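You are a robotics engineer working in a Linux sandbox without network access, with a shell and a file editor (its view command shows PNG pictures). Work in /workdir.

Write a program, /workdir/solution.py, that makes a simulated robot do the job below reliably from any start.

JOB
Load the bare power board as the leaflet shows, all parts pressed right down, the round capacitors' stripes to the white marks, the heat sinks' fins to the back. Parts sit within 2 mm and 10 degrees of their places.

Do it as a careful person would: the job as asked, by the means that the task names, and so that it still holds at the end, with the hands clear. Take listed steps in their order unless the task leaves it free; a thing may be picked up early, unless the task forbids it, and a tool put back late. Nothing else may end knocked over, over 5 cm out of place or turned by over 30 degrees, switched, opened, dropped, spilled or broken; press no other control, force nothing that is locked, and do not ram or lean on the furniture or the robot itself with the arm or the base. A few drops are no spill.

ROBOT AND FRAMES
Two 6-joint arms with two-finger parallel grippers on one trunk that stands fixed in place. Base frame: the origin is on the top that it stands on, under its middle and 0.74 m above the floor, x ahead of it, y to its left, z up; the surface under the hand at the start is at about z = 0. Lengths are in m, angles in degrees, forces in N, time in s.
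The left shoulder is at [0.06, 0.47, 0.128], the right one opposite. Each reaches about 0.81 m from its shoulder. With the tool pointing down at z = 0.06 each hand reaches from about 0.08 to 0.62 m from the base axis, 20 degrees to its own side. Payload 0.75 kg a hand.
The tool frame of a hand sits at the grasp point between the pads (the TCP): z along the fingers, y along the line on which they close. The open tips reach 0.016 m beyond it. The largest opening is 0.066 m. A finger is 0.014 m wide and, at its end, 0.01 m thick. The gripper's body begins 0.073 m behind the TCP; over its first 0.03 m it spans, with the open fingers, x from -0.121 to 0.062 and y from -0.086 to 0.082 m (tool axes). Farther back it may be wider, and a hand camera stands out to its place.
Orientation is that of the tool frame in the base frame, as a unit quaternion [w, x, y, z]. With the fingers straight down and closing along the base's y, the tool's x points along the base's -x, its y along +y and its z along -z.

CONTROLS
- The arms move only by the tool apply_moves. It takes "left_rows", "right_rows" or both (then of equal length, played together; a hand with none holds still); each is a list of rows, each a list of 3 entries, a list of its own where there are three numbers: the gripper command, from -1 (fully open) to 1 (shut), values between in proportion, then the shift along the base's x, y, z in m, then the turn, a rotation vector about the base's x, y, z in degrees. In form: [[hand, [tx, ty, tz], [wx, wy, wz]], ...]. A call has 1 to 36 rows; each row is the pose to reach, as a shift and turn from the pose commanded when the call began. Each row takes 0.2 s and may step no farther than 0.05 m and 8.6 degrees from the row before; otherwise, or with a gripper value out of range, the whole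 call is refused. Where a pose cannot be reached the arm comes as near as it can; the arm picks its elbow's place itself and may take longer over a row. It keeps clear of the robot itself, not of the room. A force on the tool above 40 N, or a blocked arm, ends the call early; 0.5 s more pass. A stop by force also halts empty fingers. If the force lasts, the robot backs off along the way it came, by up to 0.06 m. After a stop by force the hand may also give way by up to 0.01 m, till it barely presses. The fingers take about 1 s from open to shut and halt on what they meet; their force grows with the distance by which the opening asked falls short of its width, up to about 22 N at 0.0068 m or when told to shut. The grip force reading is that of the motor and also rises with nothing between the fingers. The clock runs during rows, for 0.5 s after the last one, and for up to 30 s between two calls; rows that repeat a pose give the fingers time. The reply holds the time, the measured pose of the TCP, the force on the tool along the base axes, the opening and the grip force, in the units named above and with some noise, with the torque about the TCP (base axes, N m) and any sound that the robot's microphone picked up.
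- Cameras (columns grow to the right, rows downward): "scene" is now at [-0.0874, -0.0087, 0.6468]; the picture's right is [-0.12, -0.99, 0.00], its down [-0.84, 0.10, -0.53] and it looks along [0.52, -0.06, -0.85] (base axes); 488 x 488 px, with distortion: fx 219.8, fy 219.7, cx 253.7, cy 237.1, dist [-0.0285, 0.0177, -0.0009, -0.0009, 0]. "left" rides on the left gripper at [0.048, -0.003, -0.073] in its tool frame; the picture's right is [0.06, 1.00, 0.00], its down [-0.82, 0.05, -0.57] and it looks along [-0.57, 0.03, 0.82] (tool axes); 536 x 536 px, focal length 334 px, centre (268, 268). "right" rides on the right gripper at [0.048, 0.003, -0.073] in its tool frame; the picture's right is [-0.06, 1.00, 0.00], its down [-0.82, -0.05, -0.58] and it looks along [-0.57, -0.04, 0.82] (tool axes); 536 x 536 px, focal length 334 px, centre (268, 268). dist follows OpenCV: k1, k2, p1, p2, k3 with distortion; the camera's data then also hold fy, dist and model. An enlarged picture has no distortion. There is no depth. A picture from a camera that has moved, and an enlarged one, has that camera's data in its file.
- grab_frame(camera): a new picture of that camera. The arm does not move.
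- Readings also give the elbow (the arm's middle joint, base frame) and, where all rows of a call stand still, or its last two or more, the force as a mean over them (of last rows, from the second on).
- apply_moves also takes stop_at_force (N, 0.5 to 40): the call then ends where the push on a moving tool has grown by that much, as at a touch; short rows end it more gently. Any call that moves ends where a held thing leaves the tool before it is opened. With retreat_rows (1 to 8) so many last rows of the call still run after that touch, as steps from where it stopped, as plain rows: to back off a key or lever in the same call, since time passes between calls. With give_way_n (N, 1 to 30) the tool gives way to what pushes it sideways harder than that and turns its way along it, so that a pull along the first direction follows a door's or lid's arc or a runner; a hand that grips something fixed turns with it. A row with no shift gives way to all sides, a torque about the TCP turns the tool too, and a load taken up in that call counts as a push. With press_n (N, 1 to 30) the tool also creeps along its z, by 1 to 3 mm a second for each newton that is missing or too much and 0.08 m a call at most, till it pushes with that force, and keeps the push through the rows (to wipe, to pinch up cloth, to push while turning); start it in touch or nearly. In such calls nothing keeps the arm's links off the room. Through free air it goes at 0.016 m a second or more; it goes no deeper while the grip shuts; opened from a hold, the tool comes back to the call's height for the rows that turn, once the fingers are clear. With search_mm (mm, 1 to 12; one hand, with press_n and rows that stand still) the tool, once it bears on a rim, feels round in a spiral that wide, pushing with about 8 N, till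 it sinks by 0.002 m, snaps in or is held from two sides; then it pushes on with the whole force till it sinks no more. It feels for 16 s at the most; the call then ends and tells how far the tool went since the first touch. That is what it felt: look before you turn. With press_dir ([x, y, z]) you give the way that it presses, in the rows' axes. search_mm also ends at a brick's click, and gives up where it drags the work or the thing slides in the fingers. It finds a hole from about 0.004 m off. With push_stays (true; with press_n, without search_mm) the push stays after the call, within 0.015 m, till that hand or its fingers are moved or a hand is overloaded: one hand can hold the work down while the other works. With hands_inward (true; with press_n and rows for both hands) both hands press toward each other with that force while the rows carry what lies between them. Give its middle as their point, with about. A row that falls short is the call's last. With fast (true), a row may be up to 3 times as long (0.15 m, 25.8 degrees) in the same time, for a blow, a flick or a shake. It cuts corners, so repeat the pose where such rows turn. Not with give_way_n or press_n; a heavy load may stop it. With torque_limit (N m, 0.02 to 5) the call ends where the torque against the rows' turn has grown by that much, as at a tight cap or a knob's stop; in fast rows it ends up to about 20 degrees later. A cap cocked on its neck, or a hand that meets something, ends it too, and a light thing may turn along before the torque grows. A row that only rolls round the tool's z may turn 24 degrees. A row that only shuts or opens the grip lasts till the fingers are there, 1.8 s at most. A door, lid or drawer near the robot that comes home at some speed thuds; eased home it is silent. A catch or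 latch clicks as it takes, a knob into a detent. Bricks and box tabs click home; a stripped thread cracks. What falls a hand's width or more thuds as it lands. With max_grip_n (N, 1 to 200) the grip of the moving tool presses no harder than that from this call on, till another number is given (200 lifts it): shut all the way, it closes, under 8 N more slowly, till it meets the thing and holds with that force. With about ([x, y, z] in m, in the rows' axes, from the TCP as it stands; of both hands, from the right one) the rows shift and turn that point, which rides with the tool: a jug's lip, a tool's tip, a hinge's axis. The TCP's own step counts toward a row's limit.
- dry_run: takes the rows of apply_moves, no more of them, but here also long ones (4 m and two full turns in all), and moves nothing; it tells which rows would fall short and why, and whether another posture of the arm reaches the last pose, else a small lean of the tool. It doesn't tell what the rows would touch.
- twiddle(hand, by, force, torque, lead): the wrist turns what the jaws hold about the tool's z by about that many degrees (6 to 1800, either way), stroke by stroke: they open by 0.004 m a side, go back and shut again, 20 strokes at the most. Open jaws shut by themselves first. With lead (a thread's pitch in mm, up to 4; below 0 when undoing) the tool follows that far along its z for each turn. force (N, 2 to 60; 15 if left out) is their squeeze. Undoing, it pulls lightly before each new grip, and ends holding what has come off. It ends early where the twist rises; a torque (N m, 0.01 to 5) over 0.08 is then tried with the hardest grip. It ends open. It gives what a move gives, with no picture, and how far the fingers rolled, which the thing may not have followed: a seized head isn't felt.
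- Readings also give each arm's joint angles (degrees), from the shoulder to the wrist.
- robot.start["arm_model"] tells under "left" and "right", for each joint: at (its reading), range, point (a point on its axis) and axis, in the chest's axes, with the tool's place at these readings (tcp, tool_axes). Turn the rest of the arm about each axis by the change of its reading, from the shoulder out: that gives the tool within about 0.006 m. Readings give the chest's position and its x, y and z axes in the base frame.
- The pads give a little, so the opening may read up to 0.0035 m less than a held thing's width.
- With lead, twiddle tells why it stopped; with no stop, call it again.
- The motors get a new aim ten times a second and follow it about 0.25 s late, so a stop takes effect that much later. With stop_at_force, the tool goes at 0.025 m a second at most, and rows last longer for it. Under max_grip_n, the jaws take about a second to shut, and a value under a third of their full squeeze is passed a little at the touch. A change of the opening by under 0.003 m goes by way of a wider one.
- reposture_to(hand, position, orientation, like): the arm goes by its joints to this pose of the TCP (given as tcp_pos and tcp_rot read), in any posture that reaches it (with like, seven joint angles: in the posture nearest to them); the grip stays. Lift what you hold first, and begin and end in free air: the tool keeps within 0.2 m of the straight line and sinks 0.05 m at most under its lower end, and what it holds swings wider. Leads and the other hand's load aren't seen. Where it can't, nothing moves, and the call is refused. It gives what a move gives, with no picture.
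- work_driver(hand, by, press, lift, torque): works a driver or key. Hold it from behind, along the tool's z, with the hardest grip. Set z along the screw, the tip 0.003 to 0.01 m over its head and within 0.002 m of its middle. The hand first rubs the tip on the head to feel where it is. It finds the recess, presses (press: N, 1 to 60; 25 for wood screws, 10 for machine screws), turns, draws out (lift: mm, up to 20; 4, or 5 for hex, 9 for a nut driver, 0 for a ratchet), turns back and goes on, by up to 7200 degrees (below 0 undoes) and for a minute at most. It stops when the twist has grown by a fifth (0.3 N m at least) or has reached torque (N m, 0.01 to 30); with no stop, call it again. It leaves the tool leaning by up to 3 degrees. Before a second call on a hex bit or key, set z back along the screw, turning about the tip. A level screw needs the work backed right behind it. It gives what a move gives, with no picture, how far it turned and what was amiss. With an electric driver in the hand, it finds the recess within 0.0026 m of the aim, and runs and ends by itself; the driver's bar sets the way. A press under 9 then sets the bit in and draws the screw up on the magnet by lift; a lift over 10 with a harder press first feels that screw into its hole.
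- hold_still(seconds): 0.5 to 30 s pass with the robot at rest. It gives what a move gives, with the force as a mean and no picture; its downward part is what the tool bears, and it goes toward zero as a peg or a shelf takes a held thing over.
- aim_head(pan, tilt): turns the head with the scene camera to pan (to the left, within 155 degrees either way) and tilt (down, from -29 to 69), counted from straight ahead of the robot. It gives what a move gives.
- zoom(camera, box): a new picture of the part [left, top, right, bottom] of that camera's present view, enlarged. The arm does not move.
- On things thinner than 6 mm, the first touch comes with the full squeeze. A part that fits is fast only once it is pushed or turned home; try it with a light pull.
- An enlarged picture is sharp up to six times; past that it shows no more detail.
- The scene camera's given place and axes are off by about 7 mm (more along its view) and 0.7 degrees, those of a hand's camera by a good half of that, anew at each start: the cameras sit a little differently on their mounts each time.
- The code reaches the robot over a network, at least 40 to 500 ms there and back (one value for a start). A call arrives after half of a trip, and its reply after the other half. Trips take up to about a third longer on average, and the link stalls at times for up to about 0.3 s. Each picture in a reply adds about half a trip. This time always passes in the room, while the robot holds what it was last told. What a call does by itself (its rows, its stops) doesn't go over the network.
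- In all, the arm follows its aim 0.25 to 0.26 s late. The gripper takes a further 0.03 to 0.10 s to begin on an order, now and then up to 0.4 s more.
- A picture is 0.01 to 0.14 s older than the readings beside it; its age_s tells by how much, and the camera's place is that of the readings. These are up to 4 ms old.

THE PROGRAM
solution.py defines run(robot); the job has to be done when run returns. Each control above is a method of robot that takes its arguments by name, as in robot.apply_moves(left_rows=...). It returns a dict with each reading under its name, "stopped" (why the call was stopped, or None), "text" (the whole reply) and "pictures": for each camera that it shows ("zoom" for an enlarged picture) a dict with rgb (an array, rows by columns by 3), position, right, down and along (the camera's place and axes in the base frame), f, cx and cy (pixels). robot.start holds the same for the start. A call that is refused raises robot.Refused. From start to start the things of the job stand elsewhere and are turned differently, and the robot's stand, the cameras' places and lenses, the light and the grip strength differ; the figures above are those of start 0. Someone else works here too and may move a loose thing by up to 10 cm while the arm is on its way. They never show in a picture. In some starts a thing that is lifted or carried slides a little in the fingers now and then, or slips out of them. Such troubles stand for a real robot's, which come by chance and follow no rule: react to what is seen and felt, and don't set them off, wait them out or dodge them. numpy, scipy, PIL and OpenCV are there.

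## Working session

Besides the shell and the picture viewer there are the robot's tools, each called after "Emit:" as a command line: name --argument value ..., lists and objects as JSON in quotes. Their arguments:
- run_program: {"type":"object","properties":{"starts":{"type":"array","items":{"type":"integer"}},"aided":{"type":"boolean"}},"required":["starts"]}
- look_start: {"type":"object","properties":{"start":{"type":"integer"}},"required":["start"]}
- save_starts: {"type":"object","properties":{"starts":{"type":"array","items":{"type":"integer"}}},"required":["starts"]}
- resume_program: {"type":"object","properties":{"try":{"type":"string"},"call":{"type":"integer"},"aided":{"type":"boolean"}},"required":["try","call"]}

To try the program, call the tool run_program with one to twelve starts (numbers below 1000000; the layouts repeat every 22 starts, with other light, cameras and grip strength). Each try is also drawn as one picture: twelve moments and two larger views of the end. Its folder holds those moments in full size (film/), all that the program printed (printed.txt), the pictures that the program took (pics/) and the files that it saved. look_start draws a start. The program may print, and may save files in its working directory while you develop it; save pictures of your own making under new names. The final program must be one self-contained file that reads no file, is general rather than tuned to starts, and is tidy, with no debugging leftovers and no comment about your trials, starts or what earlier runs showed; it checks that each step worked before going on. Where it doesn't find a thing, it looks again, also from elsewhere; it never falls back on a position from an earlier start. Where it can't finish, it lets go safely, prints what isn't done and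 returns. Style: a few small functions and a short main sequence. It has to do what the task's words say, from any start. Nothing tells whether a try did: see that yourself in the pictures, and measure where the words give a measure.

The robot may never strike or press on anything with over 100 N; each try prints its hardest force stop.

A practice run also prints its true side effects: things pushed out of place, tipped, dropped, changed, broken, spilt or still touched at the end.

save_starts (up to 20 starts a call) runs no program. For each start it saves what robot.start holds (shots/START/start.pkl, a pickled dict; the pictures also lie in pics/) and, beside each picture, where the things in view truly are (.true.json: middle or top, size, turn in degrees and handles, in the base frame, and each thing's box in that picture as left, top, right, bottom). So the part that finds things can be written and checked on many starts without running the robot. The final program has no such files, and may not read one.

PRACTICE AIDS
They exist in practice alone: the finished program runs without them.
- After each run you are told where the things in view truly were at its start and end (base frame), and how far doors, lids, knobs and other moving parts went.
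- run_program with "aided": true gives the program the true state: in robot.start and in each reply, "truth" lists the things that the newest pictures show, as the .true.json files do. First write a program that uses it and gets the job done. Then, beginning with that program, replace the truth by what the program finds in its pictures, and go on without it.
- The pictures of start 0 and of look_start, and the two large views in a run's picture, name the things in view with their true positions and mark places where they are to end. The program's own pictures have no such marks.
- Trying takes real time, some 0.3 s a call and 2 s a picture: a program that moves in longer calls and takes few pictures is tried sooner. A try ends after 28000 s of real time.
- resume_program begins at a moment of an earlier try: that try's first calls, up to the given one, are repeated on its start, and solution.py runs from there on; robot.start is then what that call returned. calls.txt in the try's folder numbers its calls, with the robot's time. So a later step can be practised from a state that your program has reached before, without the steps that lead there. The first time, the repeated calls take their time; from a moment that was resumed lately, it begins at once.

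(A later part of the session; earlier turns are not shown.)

Emit:
run_program --starts '[176,179,182,184,186,187,188,189,192,197]'

```text
start 176: the program crashed; ended at 2666 s after 1422 calls; force stops 0; side effects: pb bridge0 is still touched; picture: runs/033_start176/film.png
truly, at the start (base frame, m): bare power board middle [0.35, -0.085, 0.026], turned -90.0 degrees; main transformer middle [0.278, 0.377, 0.02], turned 163.0 degrees; standby transformer middle [0.53, -0.374, 0.012], turned -120.0 degrees; output capacitor middle [0.35, -0.3, 0.025], turned -90.0 degrees; output capacitor middle [0.319, -0.56, 0.008], turned -6.0 degrees; output capacitor middle [0.35, 0.215, 0.025], turned -90.0 degrees; line choke middle [0.499, 0.4, 0.009], turned 140.0 degrees; ring choke middle [0.13, -0.312, 0.012], turned -128.0 degrees; mains capacitor middle [0.499, -0.306, 0.013], turned 78.0 degrees; mains capacitor middle [0.216, -0.301, 0.017], turned -74.0 degrees; relay middle [0.168, -0.342, 0.011], turned 64.0 degrees; bridge rectifier middle [0.322, 0.347, 0.01], turned 91.0 degrees; mains header middle [0.243, 0.353, 0.012], turned 75.0 degrees; output header middle [0.429, -0.548, 0.005], turned -160.0 degrees; heat sink middle [0.523, 0.245, 0.017], turned 97.0 degrees; heat sink middle [0.182, -0.422, 0.012], turned -72.0 degrees
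truly, at the end (base frame, m): bare power board middle [0.349, -0.086, 0.026], turned -90.0 degrees; main transformer middle [0.278, 0.377, 0.02], turned 163.0 degrees; standby transformer middle [0.53, -0.374, 0.012], turned -120.0 degrees; output capacitor middle [0.35, -0.3, 0.025], turned -90.0 degrees; output capacitor middle [0.319, -0.56, 0.008], turned -6.0 degrees; output capacitor middle [0.35, 0.215, 0.025], turned -90.0 degrees; line choke middle [0.499, 0.4, 0.009], turned 140.0 degrees; ring choke middle [0.13, -0.312, 0.012], turned -128.0 degrees; mains capacitor middle [0.499, -0.306, 0.013], turned 78.0 degrees; mains capacitor middle [0.216, -0.301, 0.017], turned -74.0 degrees; relay middle [0.168, -0.342, 0.011], turned 64.0 degrees; bridge rectifier middle [0.429, 0.199, 0.11], turned -11.0 degrees; mains header middle [0.28, 0.018, 0.041], turned -90.0 degrees; output header middle [0.281, -0.186, 0.041], turned -91.0 degrees; heat sink middle [0.522, 0.245, 0.017], turned 98.0 degrees; heat sink middle [0.182, -0.422, 0.012], turned -72.0 degrees
stopped by hand

start 179: the program ran to its end; ended at 2222 s after 1046 calls; force stops 0; side effects: screen cloth is still touched; picture: runs/033_start179/film.png
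truly, at the start (base frame, m): bare power board middle [0.35, -0.035, 0.026], turned -90.0 degrees; main transformer middle [0.46, 0.443, 0.017], turned -5.0 degrees; output capacitor middle [0.27, -0.188, 0.015], turned 95.0 degrees; output capacitor middle [0.35, -0.42, 0.025], turned -90.0 degrees; output capacitor middle [0.35, 0.265, 0.025], turned -90.0 degrees; line choke middle [0.138, 0.149, 0.009], turned 38.0 degrees; ring choke middle [0.454, -0.491, 0.011], turned 38.0 degrees; mains capacitor middle [0.445, -0.25, 0.022], turned -90.0 degrees; mains capacitor middle [0.165, -0.219, 0.006], turned 118.0 degrees; relay middle [0.378, -0.197, 0.015], turned -154.0 degrees; bridge rectifier middle [0.13, 0.117, 0.003], turned 132.0 degrees; mains header middle [0.167, 0.033, 0.005], turned 7.0 degrees; output header middle [0.354, -0.478, 0.012], turned 41.0 degrees; heat sink middle [0.499, 0.236, 0.022], turned -15.0 degrees; heat sink middle [0.198, -0.471, 0.022], turned -101.0 degrees; reservoir capacitor middle [0.274, 0.126, 0.024], turned -180.0 degrees
truly, at the end (base frame, m): bare power board middle [0.345, -0.033, 0.026], turned -90.0 degrees; main transformer middle [0.362, -0.04, 0.05], turned -90.0 degrees; standby transformer middle [0.277, -0.08, 0.045], turned 90.0 degrees; output capacitor middle [0.362, -0.135, 0.047], turned -91.0 degrees; output capacitor middle [0.315, -0.135, 0.047], turned -92.0 degrees; output capacitor middle [0.362, -0.095, 0.047], turned -92.0 degrees; line choke middle [0.316, 0.064, 0.047], turned -90.0 degrees; ring choke middle [0.315, -0.087, 0.048], turned -90.0 degrees; mains capacitor middle [0.276, -0.033, 0.044], turned -90.0 degrees; mains capacitor middle [0.315, 0.014, 0.044], turned 90.0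 degrees; relay middle [0.315, -0.036, 0.043], turned -91.0 degrees; bridge rectifier middle [0.41, 0.065, 0.044], turned -90.0 degrees; mains header middle [0.277, 0.072, 0.041], turned -90.0 degrees; output header middle [0.276, -0.132, 0.041], turned 90.0 degrees; heat sink middle [0.412, -0.073, 0.05], turned -90.0 degrees; heat sink middle [0.412, 0.002, 0.05], turned -90.0 degrees

start 182: the program ran to its end; ended at 2446 s after 1207 calls; force stops 0; side effects: none; picture: runs/033_start182/film.png
truly, at the start (base frame, m): bare power board middle [0.35, -0.185, 0.026], turned -90.0 degrees; main transformer middle [0.152, 0.103, 0.016], turned -102.0 degrees; standby transformer middle [0.489, -0.285, 0.019], turned 157.0 degrees; output capacitor middle [0.231, -0.352, 0.015], turned 30.0 degrees; output capacitor middle [0.35, -0.57, 0.025], turned -90.0 degrees; output capacitor middle [0.35, 0.115, 0.025], turned -90.0 degrees; line choke middle [0.547, 0.257, 0.013], turned -2.0 degrees; ring choke middle [0.186, -0.367, 0.013], turned -160.0 degrees; mains capacitor middle [0.454, -0.343, 0.015], turned -2.0 degrees; mains capacitor middle [0.208, -0.451, 0.013], turned 32.0 degrees; relay middle [0.477, -0.168, 0.018], turned 123.0 degrees; bridge rectifier middle [0.5, -0.104, 0.01], turned 115.0 degrees; mains header middle [0.402, 0.29, 0.005], turned -133.0 degrees; output header middle [0.306, -0.621, 0.012], turned -39.0 degrees; heat sink middle [0.447, 0.115, 0.028], turned -90.0 degrees; heat sink middle [0.195, -0.591, 0.015], turned -16.0 degrees
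truly, at the end (base frame, m): bare power board middle [0.341, -0.193, 0.026], turned -88.0 degrees; main transformer middle [0.358, -0.201, 0.05], turned -88.0 degrees; standby transformer middle [0.273, -0.242, 0.045], turned 92.0 degrees; output capacitor middle [0.36, -0.254, 0.047], turned -86.0 degrees; output capacitor middle [0.314, -0.296, 0.047], turned -88.0 degrees; output capacitor middle [0.361, -0.294, 0.047], turned -85.0 degrees; line choke middle [0.307, -0.098, 0.047], turned -88.0 degrees; ring choke middle [0.312, -0.248, 0.048], turned -88.0 degrees; mains capacitor middle [0.272, -0.195, 0.044], turned -88.0 degrees; mains capacitor middle [0.309, -0.148, 0.044], turned -88.0 degrees; relay middle [0.311, -0.198, 0.043], turned 92.0 degrees; bridge rectifier middle [0.401, -0.093, 0.044], turned 94.0 degrees; mains header middle [0.268, -0.091, 0.041], turned 91.0 degrees; output header middle [0.275, -0.295, 0.041], turned -88.0 degrees; heat sink middle [0.408, -0.231, 0.05], turned -88.0 degrees; heat sink middle [0.406, -0.156, 0.05], turned -88.0 degrees

start 184: the program ran to its end; ended at 3649 s after 1667 calls; force stops 0; side effects: none; picture: runs/033_start184/film.png
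truly, at the start (base frame, m): bare power board middle [0.35, 0.015, 0.026], turned -90.0 degrees; main transformer middle [0.532, 0.347, 0.018], turned 52.0 degrees; standby transformer middle [0.529, -0.412, 0.01], turned 75.0 degrees; output capacitor middle [0.271, -0.149, 0.015], turned -89.0 degrees; output capacitor middle [0.35, -0.37, 0.025], turned -90.0 degrees; output capacitor middle [0.35, 0.315, 0.025], turned -90.0 degrees; line choke middle [0.419, 0.509, 0.009], turned -134.0 degrees; ring choke middle [0.358, -0.403, 0.026], turned 157.0 degrees; mains capacitor middle [0.503, -0.198, 0.013], turned 97.0 degrees; mains capacitor middle [0.239, -0.148, 0.013], turned -81.0 degrees; relay middle [0.481, -0.46, 0.011], turned -15.0 degrees; bridge rectifier middle [0.504, 0.104, 0.01], turned -57.0 degrees; mains header middle [0.34, 0.179, 0.012], turned 29.0 degrees; output header middle [0.538, -0.268, 0.005], turned -21.0 degrees; heat sink middle [0.447, 0.315, 0.028], turned -90.0 degrees; heat sink middle [0.162, -0.243, 0.008], turned 75.0 degrees
truly, at the end (base frame, m): bare power board middle [0.345, 0.015, 0.026], turned -90.0 degrees; main transformer middle [0.361, 0.008, 0.05], turned -90.0 degrees; standby transformer middle [0.275, -0.031, 0.045], turned 90.0 degrees; output capacitor middle [0.314, -0.087, 0.047], turned -90.0 degrees; output capacitor middle [0.361, -0.087, 0.047], turned -90.0 degrees; output capacitor middle [0.361, -0.047, 0.047], turned -90.0 degrees; line choke middle [0.315, 0.112, 0.047], turned -92.0 degrees; ring choke middle [0.314, -0.039, 0.048], turned -90.0 degrees; mains capacitor middle [0.315, 0.062, 0.044], turned -90.0 degrees; mains capacitor middle [0.276, 0.016, 0.044], turned 90.0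 degrees; relay middle [0.315, 0.012, 0.043], turned -90.0 degrees; bridge rectifier middle [0.409, 0.113, 0.044], turned 90.0 degrees; mains header middle [0.276, 0.12, 0.041], turned 90.0 degrees; output header middle [0.275, -0.084, 0.041], turned 90.0 degrees; heat sink middle [0.411, 0.05, 0.05], turned -90.0 degrees; heat sink middle [0.411, -0.025, 0.05], turned -90.0 degrees

start 186: the program ran to its end; ended at 2130 s after 1129 calls; force stops 0; side effects: none; picture: runs/033_start186/film.png
truly, at the start (base frame, m): bare power board middle [0.35, 0.015, 0.026], turned -90.0 degrees; main transformer middle [0.191, 0.421, 0.023], turned 36.0 degrees; standby transformer middle [0.445, -0.285, 0.023], turned -90.0 degrees; output capacitor middle [0.35, -0.2, 0.025], turned -90.0 degrees; output capacitor middle [0.373, -0.462, 0.008], turned 13.0 degrees; output capacitor middle [0.35, 0.315, 0.025], turned -90.0 degrees; line choke middle [0.478, 0.018, 0.016], turned -124.0 degrees; ring choke middle [0.174, -0.024, 0.007], turned 95.0 degrees; mains capacitor middle [0.503, -0.259, 0.013], turned 42.0 degrees; mains capacitor middle [0.326, -0.144, 0.013], turned 3.0 degrees; bridge rectifier middle [0.145, 0.126, 0.003], turned 92.0 degrees; mains header middle [0.289, 0.506, 0.009], turned 99.0 degrees; output header middle [0.427, -0.42, 0.012], turned 151.0 degrees; heat sink middle [0.488, 0.318, 0.02], turned 70.0 degrees; heat sink middle [0.22, -0.41, 0.021], turned -66.0 degrees; reservoir capacitor middle [0.158, 0.214, 0.012], turned -110.0 degrees
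truly, at the end (base frame, m): bare power board middle [0.346, 0.017, 0.026], turned -90.0 degrees; main transformer middle [0.362, 0.008, 0.05], turned 90.0 degrees; standby transformer middle [0.276, -0.03, 0.045], turned -91.0 degrees; output capacitor middle [0.362, -0.046, 0.047], turned -92.0 degrees; output capacitor middle [0.315, -0.085, 0.047], turned -92.0 degrees; output capacitor middle [0.362, -0.086, 0.047], turned -91.0 degrees; line choke middle [0.317, 0.113, 0.047], turned 90.0 degrees; ring choke middle [0.315, -0.037, 0.048], turned -91.0 degrees; mains capacitor middle [0.277, 0.017, 0.044], turned 90.0 degrees; mains capacitor middle [0.316, 0.063, 0.044], turned 89.0 degrees; relay middle [0.316, 0.013, 0.043], turned -91.0 degrees; bridge rectifier middle [0.411, 0.114, 0.044], turned -89.0 degrees; mains header middle [0.278, 0.121, 0.041], turned -90.0 degrees; output header middle [0.276, -0.083, 0.041], turned -90.0 degrees; heat sink middle [0.412, -0.024, 0.05], turned -91.0 degrees; heat sink middle [0.412, 0.051, 0.05], turned -90.0 degrees

start 187: the program ran to its end; ended at 2857 s after 1439 calls; force stops 0; side effects: none; picture: runs/033_start187/film.png
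truly, at the start (base frame, m): bare power board middle [0.35, 0.115, 0.026], turned -90.0 degrees; main transformer middle [0.28, 0.568, 0.02], turned 10.0 degrees; standby transformer middle [0.136, -0.12, 0.012], turned -38.0 degrees; output capacitor middle [0.35, -0.1, 0.025], turned -90.0 degrees; output capacitor middle [0.302, -0.352, 0.008], turned -13.0 degrees; output capacitor middle [0.35, 0.415, 0.025], turned -90.0 degrees; line choke middle [0.528, 0.36, 0.01], turned -26.0 degrees; ring choke middle [0.554, -0.197, 0.007], turned -48.0 degrees; mains capacitor middle [0.488, -0.078, 0.02], turned -171.0 degrees; mains capacitor middle [0.276, -0.05, 0.013], turned 0.0 degrees; relay middle [0.493, -0.154, 0.015], turned -130.0 degrees; bridge rectifier middle [0.217, 0.474, 0.013], turned -92.0 degrees; mains header middle [0.166, 0.121, 0.005], turned -142.0 degrees; heat sink middle [0.529, 0.454, 0.012], turned 8.0 degrees; heat sink middle [0.17, -0.253, 0.012], turned 6.0 degrees; reservoir capacitor middle [0.157, 0.347, 0.02], turned -122.0 degrees
truly, at the end (base frame, m): bare power board middle [0.347, 0.118, 0.026], turned -90.0 degrees; main transformer middle [0.364, 0.11, 0.05], turned -90.0 degrees; standby transformer middle [0.277, 0.071, 0.045], turned 90.0 degrees; output capacitor middle [0.316, 0.016, 0.047], turned -91.0 degrees; output capacitor middle [0.363, 0.056, 0.047], turned -90.0 degrees; output capacitor middle [0.363, 0.016, 0.047], turned -90.0 degrees; line choke middle [0.317, 0.214, 0.047], turned -90.0 degrees; ring choke middle [0.316, 0.064, 0.048], turned 90.0 degrees; mains capacitor middle [0.278, 0.118, 0.044], turned -90.0 degrees; mains capacitor middle [0.317, 0.164, 0.044], turned 89.0 degrees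; relay middle [0.317, 0.114, 0.043], turned -90.0 degrees; bridge rectifier middle [0.411, 0.215, 0.044], turned 90.0 degrees; mains header middle [0.278, 0.222, 0.041], turned -90.0 degrees; output header middle [0.277, 0.018, 0.041], turned 90.0 degrees; heat sink middle [0.413, 0.077, 0.05], turned -91.0 degrees; heat sink middle [0.413, 0.152, 0.05], turned -91.0 degrees

start 188: the program ran to its end; ended at 2367 s after 1192 calls; force stops 1, the hardest at 40 N; side effects: none; picture: runs/033_start188/film.png
truly, at the start (base frame, m): bare power board middle [0.3, 0.165, 0.026], turned -90.0 degrees; main transformer middle [0.488, 0.584, 0.017], turned -3.0 degrees; standby transformer middle [0.115, -0.025, 0.01], turned 126.0 degrees; output capacitor middle [0.3, -0.05, 0.025], turned -90.0 degrees; output capacitor middle [0.225, -0.268, 0.015], turned -98.0 degrees; output capacitor middle [0.3, 0.465, 0.025], turned -90.0 degrees; line choke middle [0.382, 0.439, 0.025], turned -104.0 degrees; ring choke middle [0.438, -0.308, 0.013], turned -125.0 degrees; mains capacitor middle [0.481, -0.111, 0.006], turned -137.0 degrees; mains capacitor middle [0.205, -0.05, 0.022], turned -90.0 degrees; relay middle [0.452, -0.039, 0.018], turned 138.0 degrees; bridge rectifier middle [0.428, 0.162, 0.01], turned 88.0 degrees; mains header middle [0.093, 0.21, 0.005], turned -112.0 degrees; output header middle [0.445, 0.087, 0.012], turned 27.0 degrees; heat sink middle [0.457, 0.443, 0.021], turned 147.0 degrees; heat sink middle [0.13, -0.106, 0.012], turned -142.0 degrees
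truly, at the end (base frame, m): bare power board middle [0.292, 0.168, 0.026], turned -91.0 degrees; main transformer middle [0.308, 0.16, 0.05], turned -91.0 degrees; standby transformer middle [0.222, 0.122, 0.045], turned -91.0 degrees; output capacitor middle [0.26, 0.067, 0.047], turned -91.0 degrees; output capacitor middle [0.307, 0.066, 0.047], turned -90.0 degrees; output capacitor middle [0.308, 0.106, 0.047], turned -91.0 degrees; line choke middle [0.262, 0.265, 0.047], turned 89.0 degrees; ring choke middle [0.261, 0.115, 0.048], turned 90.0 degrees; mains capacitor middle [0.262, 0.215, 0.044], turned 89.0 degrees; mains capacitor middle [0.222, 0.169, 0.044], turned -91.0 degrees; relay middle [0.262, 0.165, 0.043], turned 92.0 degrees; bridge rectifier middle [0.356, 0.266, 0.044], turned -89.0 degrees; mains header middle [0.224, 0.273, 0.041], turned 89.0 degrees; output header middle [0.222, 0.069, 0.041], turned 89.0 degrees; heat sink middle [0.358, 0.203, 0.05], turned -91.0 degrees; heat sink middle [0.357, 0.128, 0.05], turned -90.0 degrees

start 189: the program ran to its end; ended at 2708 s after 1210 calls; force stops 0; side effects: none; picture: runs/033_start189/film.png
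truly, at the start (base frame, m): bare power board middle [0.3, 0.065, 0.026], turned -90.0 degrees; main transformer middle [0.442, 0.351, 0.026], turned 175.0 degrees; output capacitor middle [0.3, -0.15, 0.025], turned -90.0 degrees; output capacitor middle [0.3, 0.365, 0.025], turned -90.0 degrees; line choke middle [0.152, 0.359, 0.016], turned -35.0 degrees; ring choke middle [0.269, -0.09, 0.02], turned -1.0 degrees; mains capacitor middle [0.355, -0.09, 0.015], turned 3.0 degrees; mains capacitor middle [0.108, -0.124, 0.006], turned 112.0 degrees; relay middle [0.205, -0.094, 0.018], turned 24.0 degrees; output header middle [0.178, -0.407, 0.005], turned -159.0 degrees; heat sink middle [0.474, 0.427, 0.008], turned -89.0 degrees; heat sink middle [0.114, -0.24, 0.012], turned 150.0 degrees; reservoir capacitor middle [0.124, 0.278, 0.012], turned 91.0 degrees; reservoir capacitor middle [0.278, 0.542, 0.02], turned 179.0 degrees; ceramic fuse middle [0.433, 0.165, 0.01], turned 40.0 degrees; fuse cover middle [0.328, 0.295, 0.022], turned 120.0 degrees
truly, at the end (base frame, m): bare power board middle [0.296, 0.068, 0.026], turned -91.0 degrees; main transformer middle [0.313, 0.06, 0.05], turned 89.0 degrees; standby transformer middle [0.227, 0.021, 0.045], turned -91.0 degrees; output capacitor middle [0.265, -0.034, 0.047], turned -92.0 degrees; output capacitor middle [0.313, 0.006, 0.047], turned -91.0 degrees; output capacitor middle [0.312, -0.034, 0.047], turned -91.0 degrees; line choke middle [0.268, 0.164, 0.047], turned 89.0 degrees; ring choke middle [0.266, 0.015, 0.048], turned -90.0 degrees; mains capacitor middle [0.267, 0.115, 0.044], turned -91.0 degrees; mains capacitor middle [0.227, 0.069, 0.044], turned 89.0 degrees; relay middle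 [0.266, 0.065, 0.043], turned -91.0 degrees; bridge rectifier middle [0.361, 0.165, 0.044], turned -91.0 degrees; mains header middle [0.228, 0.173, 0.041], turned -90.0 degrees; output header middle [0.227, -0.032, 0.041], turned -90.0 degrees; heat sink middle [0.362, 0.027, 0.05], turned -91.0 degrees; heat sink middle [0.363, 0.102, 0.05], turned -90.0 degrees

start 192: the program ran to its end; ended at 2428 s after 1087 calls; force stops 0; side effects: none; picture: runs/033_start192/film.png
truly, at the start (base frame, m): bare power board middle [0.35, 0.015, 0.026], turned -90.0 degrees; main transformer middle [0.44, 0.475, 0.02], turned 31.0 degrees; standby transformer middle [0.527, -0.251, 0.01], turned 70.0 degrees; output capacitor middle [0.35, -0.2, 0.025], turned -90.0 degrees; output capacitor middle [0.309, -0.486, 0.008], turned 58.0 degrees; output capacitor middle [0.35, 0.315, 0.025], turned -90.0 degrees; line choke middle [0.203, 0.368, 0.016], turned 75.0 degrees; ring choke middle [0.158, -0.267, 0.007], turned 127.0 degrees; mains capacitor middle [0.445, -0.2, 0.022], turned -90.0 degrees; mains capacitor middle [0.141, -0.2, 0.006], turned 156.0 degrees; relay middle [0.283, -0.484, 0.011], turned -18.0 degrees; bridge rectifier middle [0.185, 0.303, 0.009], turned -43.0 degrees; mains header middle [0.541, 0.241, 0.005], turned 43.0 degrees; output header middle [0.508, -0.389, 0.012], turned 24.0 degrees; reservoir capacitor middle [0.233, 0.163, 0.02], turned -172.0 degrees; reservoir capacitor middle [0.196, 0.439, 0.019], turned -90.0 degrees
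truly, at the end (base frame, m): bare power board middle [0.349, 0.015, 0.026], turned -90.0 degrees; main transformer middle [0.365, 0.007, 0.05], turned -90.0 degrees; standby transformer middle [0.279, -0.032, 0.045], turned 90.0 degrees; output capacitor middle [0.365, -0.087, 0.047], turned -90.0 degrees; output capacitor middle [0.318, -0.087, 0.047], turned -90.0 degrees; output capacitor middle [0.365, -0.047, 0.047], turned -90.0 degrees; line choke middle [0.319, 0.111, 0.047], turned -90.0 degrees; ring choke middle [0.319, -0.039, 0.048], turned -90.0 degrees; mains capacitor middle [0.319, 0.061, 0.044], turned -90.0 degrees; mains capacitor middle [0.28, 0.015, 0.044], turned 90.0 degrees; relay middle [0.319, 0.011, 0.043], turned 91.0 degrees; bridge rectifier middle [0.413, 0.113, 0.044], turned -92.0 degrees; mains header middle [0.28, 0.119, 0.041], turned -89.0 degrees; output header middle [0.28, -0.085, 0.041], turned 90.0 degrees; heat sink middle [0.415, 0.05, 0.05], turned -90.0 degrees; heat sink middle [0.415, -0.025, 0.05], turned -90.0 degrees

start 197: the program ran to its end; ended at 2185 s after 1073 calls; force stops 0; side effects: none; picture: runs/033_start197/film.png
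truly, at the start (base frame, m): bare power board middle [0.35, 0.115, 0.026], turned -90.0 degrees; main transformer middle [0.54, 0.48, 0.017], turned 121.0 degrees; standby transformer middle [0.467, -0.374, 0.012], turned -63.0 degrees; output capacitor middle [0.35, -0.1, 0.025], turned -90.0 degrees; output capacitor middle [0.391, -0.347, 0.008], turned 23.0 degrees; output capacitor middle [0.35, 0.415, 0.025], turned -90.0 degrees; line choke middle [0.391, 0.56, 0.016], turned 101.0 degrees; ring choke middle [0.163, 0.04, 0.007], turned -138.0 degrees; mains capacitor middle [0.537, -0.171, 0.006], turned -67.0 degrees; mains capacitor middle [0.255, -0.1, 0.022], turned -90.0 degrees; relay middle [0.156, -0.01, 0.01], turned 0.0 degrees; bridge rectifier middle [0.189, 0.094, 0.01], turned -88.0 degrees; mains header middle [0.474, 0.208, 0.012], turned 42.0 degrees; output header middle [0.498, -0.311, 0.012], turned -3.0 degrees; heat sink middle [0.516, 0.391, 0.013], turned 96.0 degrees; heat sink middle [0.29, -0.315, 0.021], turned 17.0 degrees
truly, at the end (base frame, m): bare power board middle [0.349, 0.115, 0.026], turned -90.0 degrees; main transformer middle [0.367, 0.107, 0.05], turned 90.0 degrees; standby transformer middle [0.281, 0.068, 0.045], turned -90.0 degrees; output capacitor middle [0.367, 0.014, 0.047], turned -90.0 degrees; output capacitor middle [0.319, 0.013, 0.047], turned -90.0 degrees; output capacitor middle [0.366, 0.054, 0.047], turned -91.0 degrees; line choke middle [0.319, 0.211, 0.047], turned 90.0 degrees; ring choke middle [0.319, 0.061, 0.048], turned -90.0 degrees; mains capacitor middle [0.28, 0.115, 0.044], turned 90.0 degrees; mains capacitor middle [0.319, 0.161, 0.044], turned -90.0 degrees; relay middle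 [0.319, 0.111, 0.043], turned 89.0 degrees; bridge rectifier middle [0.413, 0.213, 0.044], turned -90.0 degrees; mains header middle [0.28, 0.219, 0.041], turned 90.0 degrees; output header middle [0.28, 0.015, 0.041], turned -90.0 degrees; heat sink middle [0.416, 0.075, 0.05], turned -90.0 degrees; heat sink middle [0.416, 0.15, 0.05], turned -90.0 degrees
```

```bash
cd /workdir; rm -f STOP; ls runs | tail -15; wc -l src/*; for s in 176 179 182 184 186 187 188 189 192 197; do echo "== $s"; tail -4 runs/033_start$s/printed.txt; done
```

```text
032_start170
032_start174
032_start175
032_start2
032_start24
033_start176
033_start179
033_start182
033_start184
033_start186
033_start187
033_start188
033_start189
033_start192
033_start197
   160 src/00_head.py
   202 src/10_shapes.py
   397 src/20_vision.py
    76 src/25_board.py
   185 src/30_arm.py
   267 src/35_rig.py
    77 src/40_calibrate.py
   105 src/42_bench.py
   164 src/45_survey.py
   251 src/50_plan.py
   191 src/60_skills.py
   184 src/70_seat.py
   143 src/90_main.py
  2402 total
== 176
stopped by hand
== 179
== 182
== 184
== 186
== 187
== 188
== 189
== 192
== 197
```

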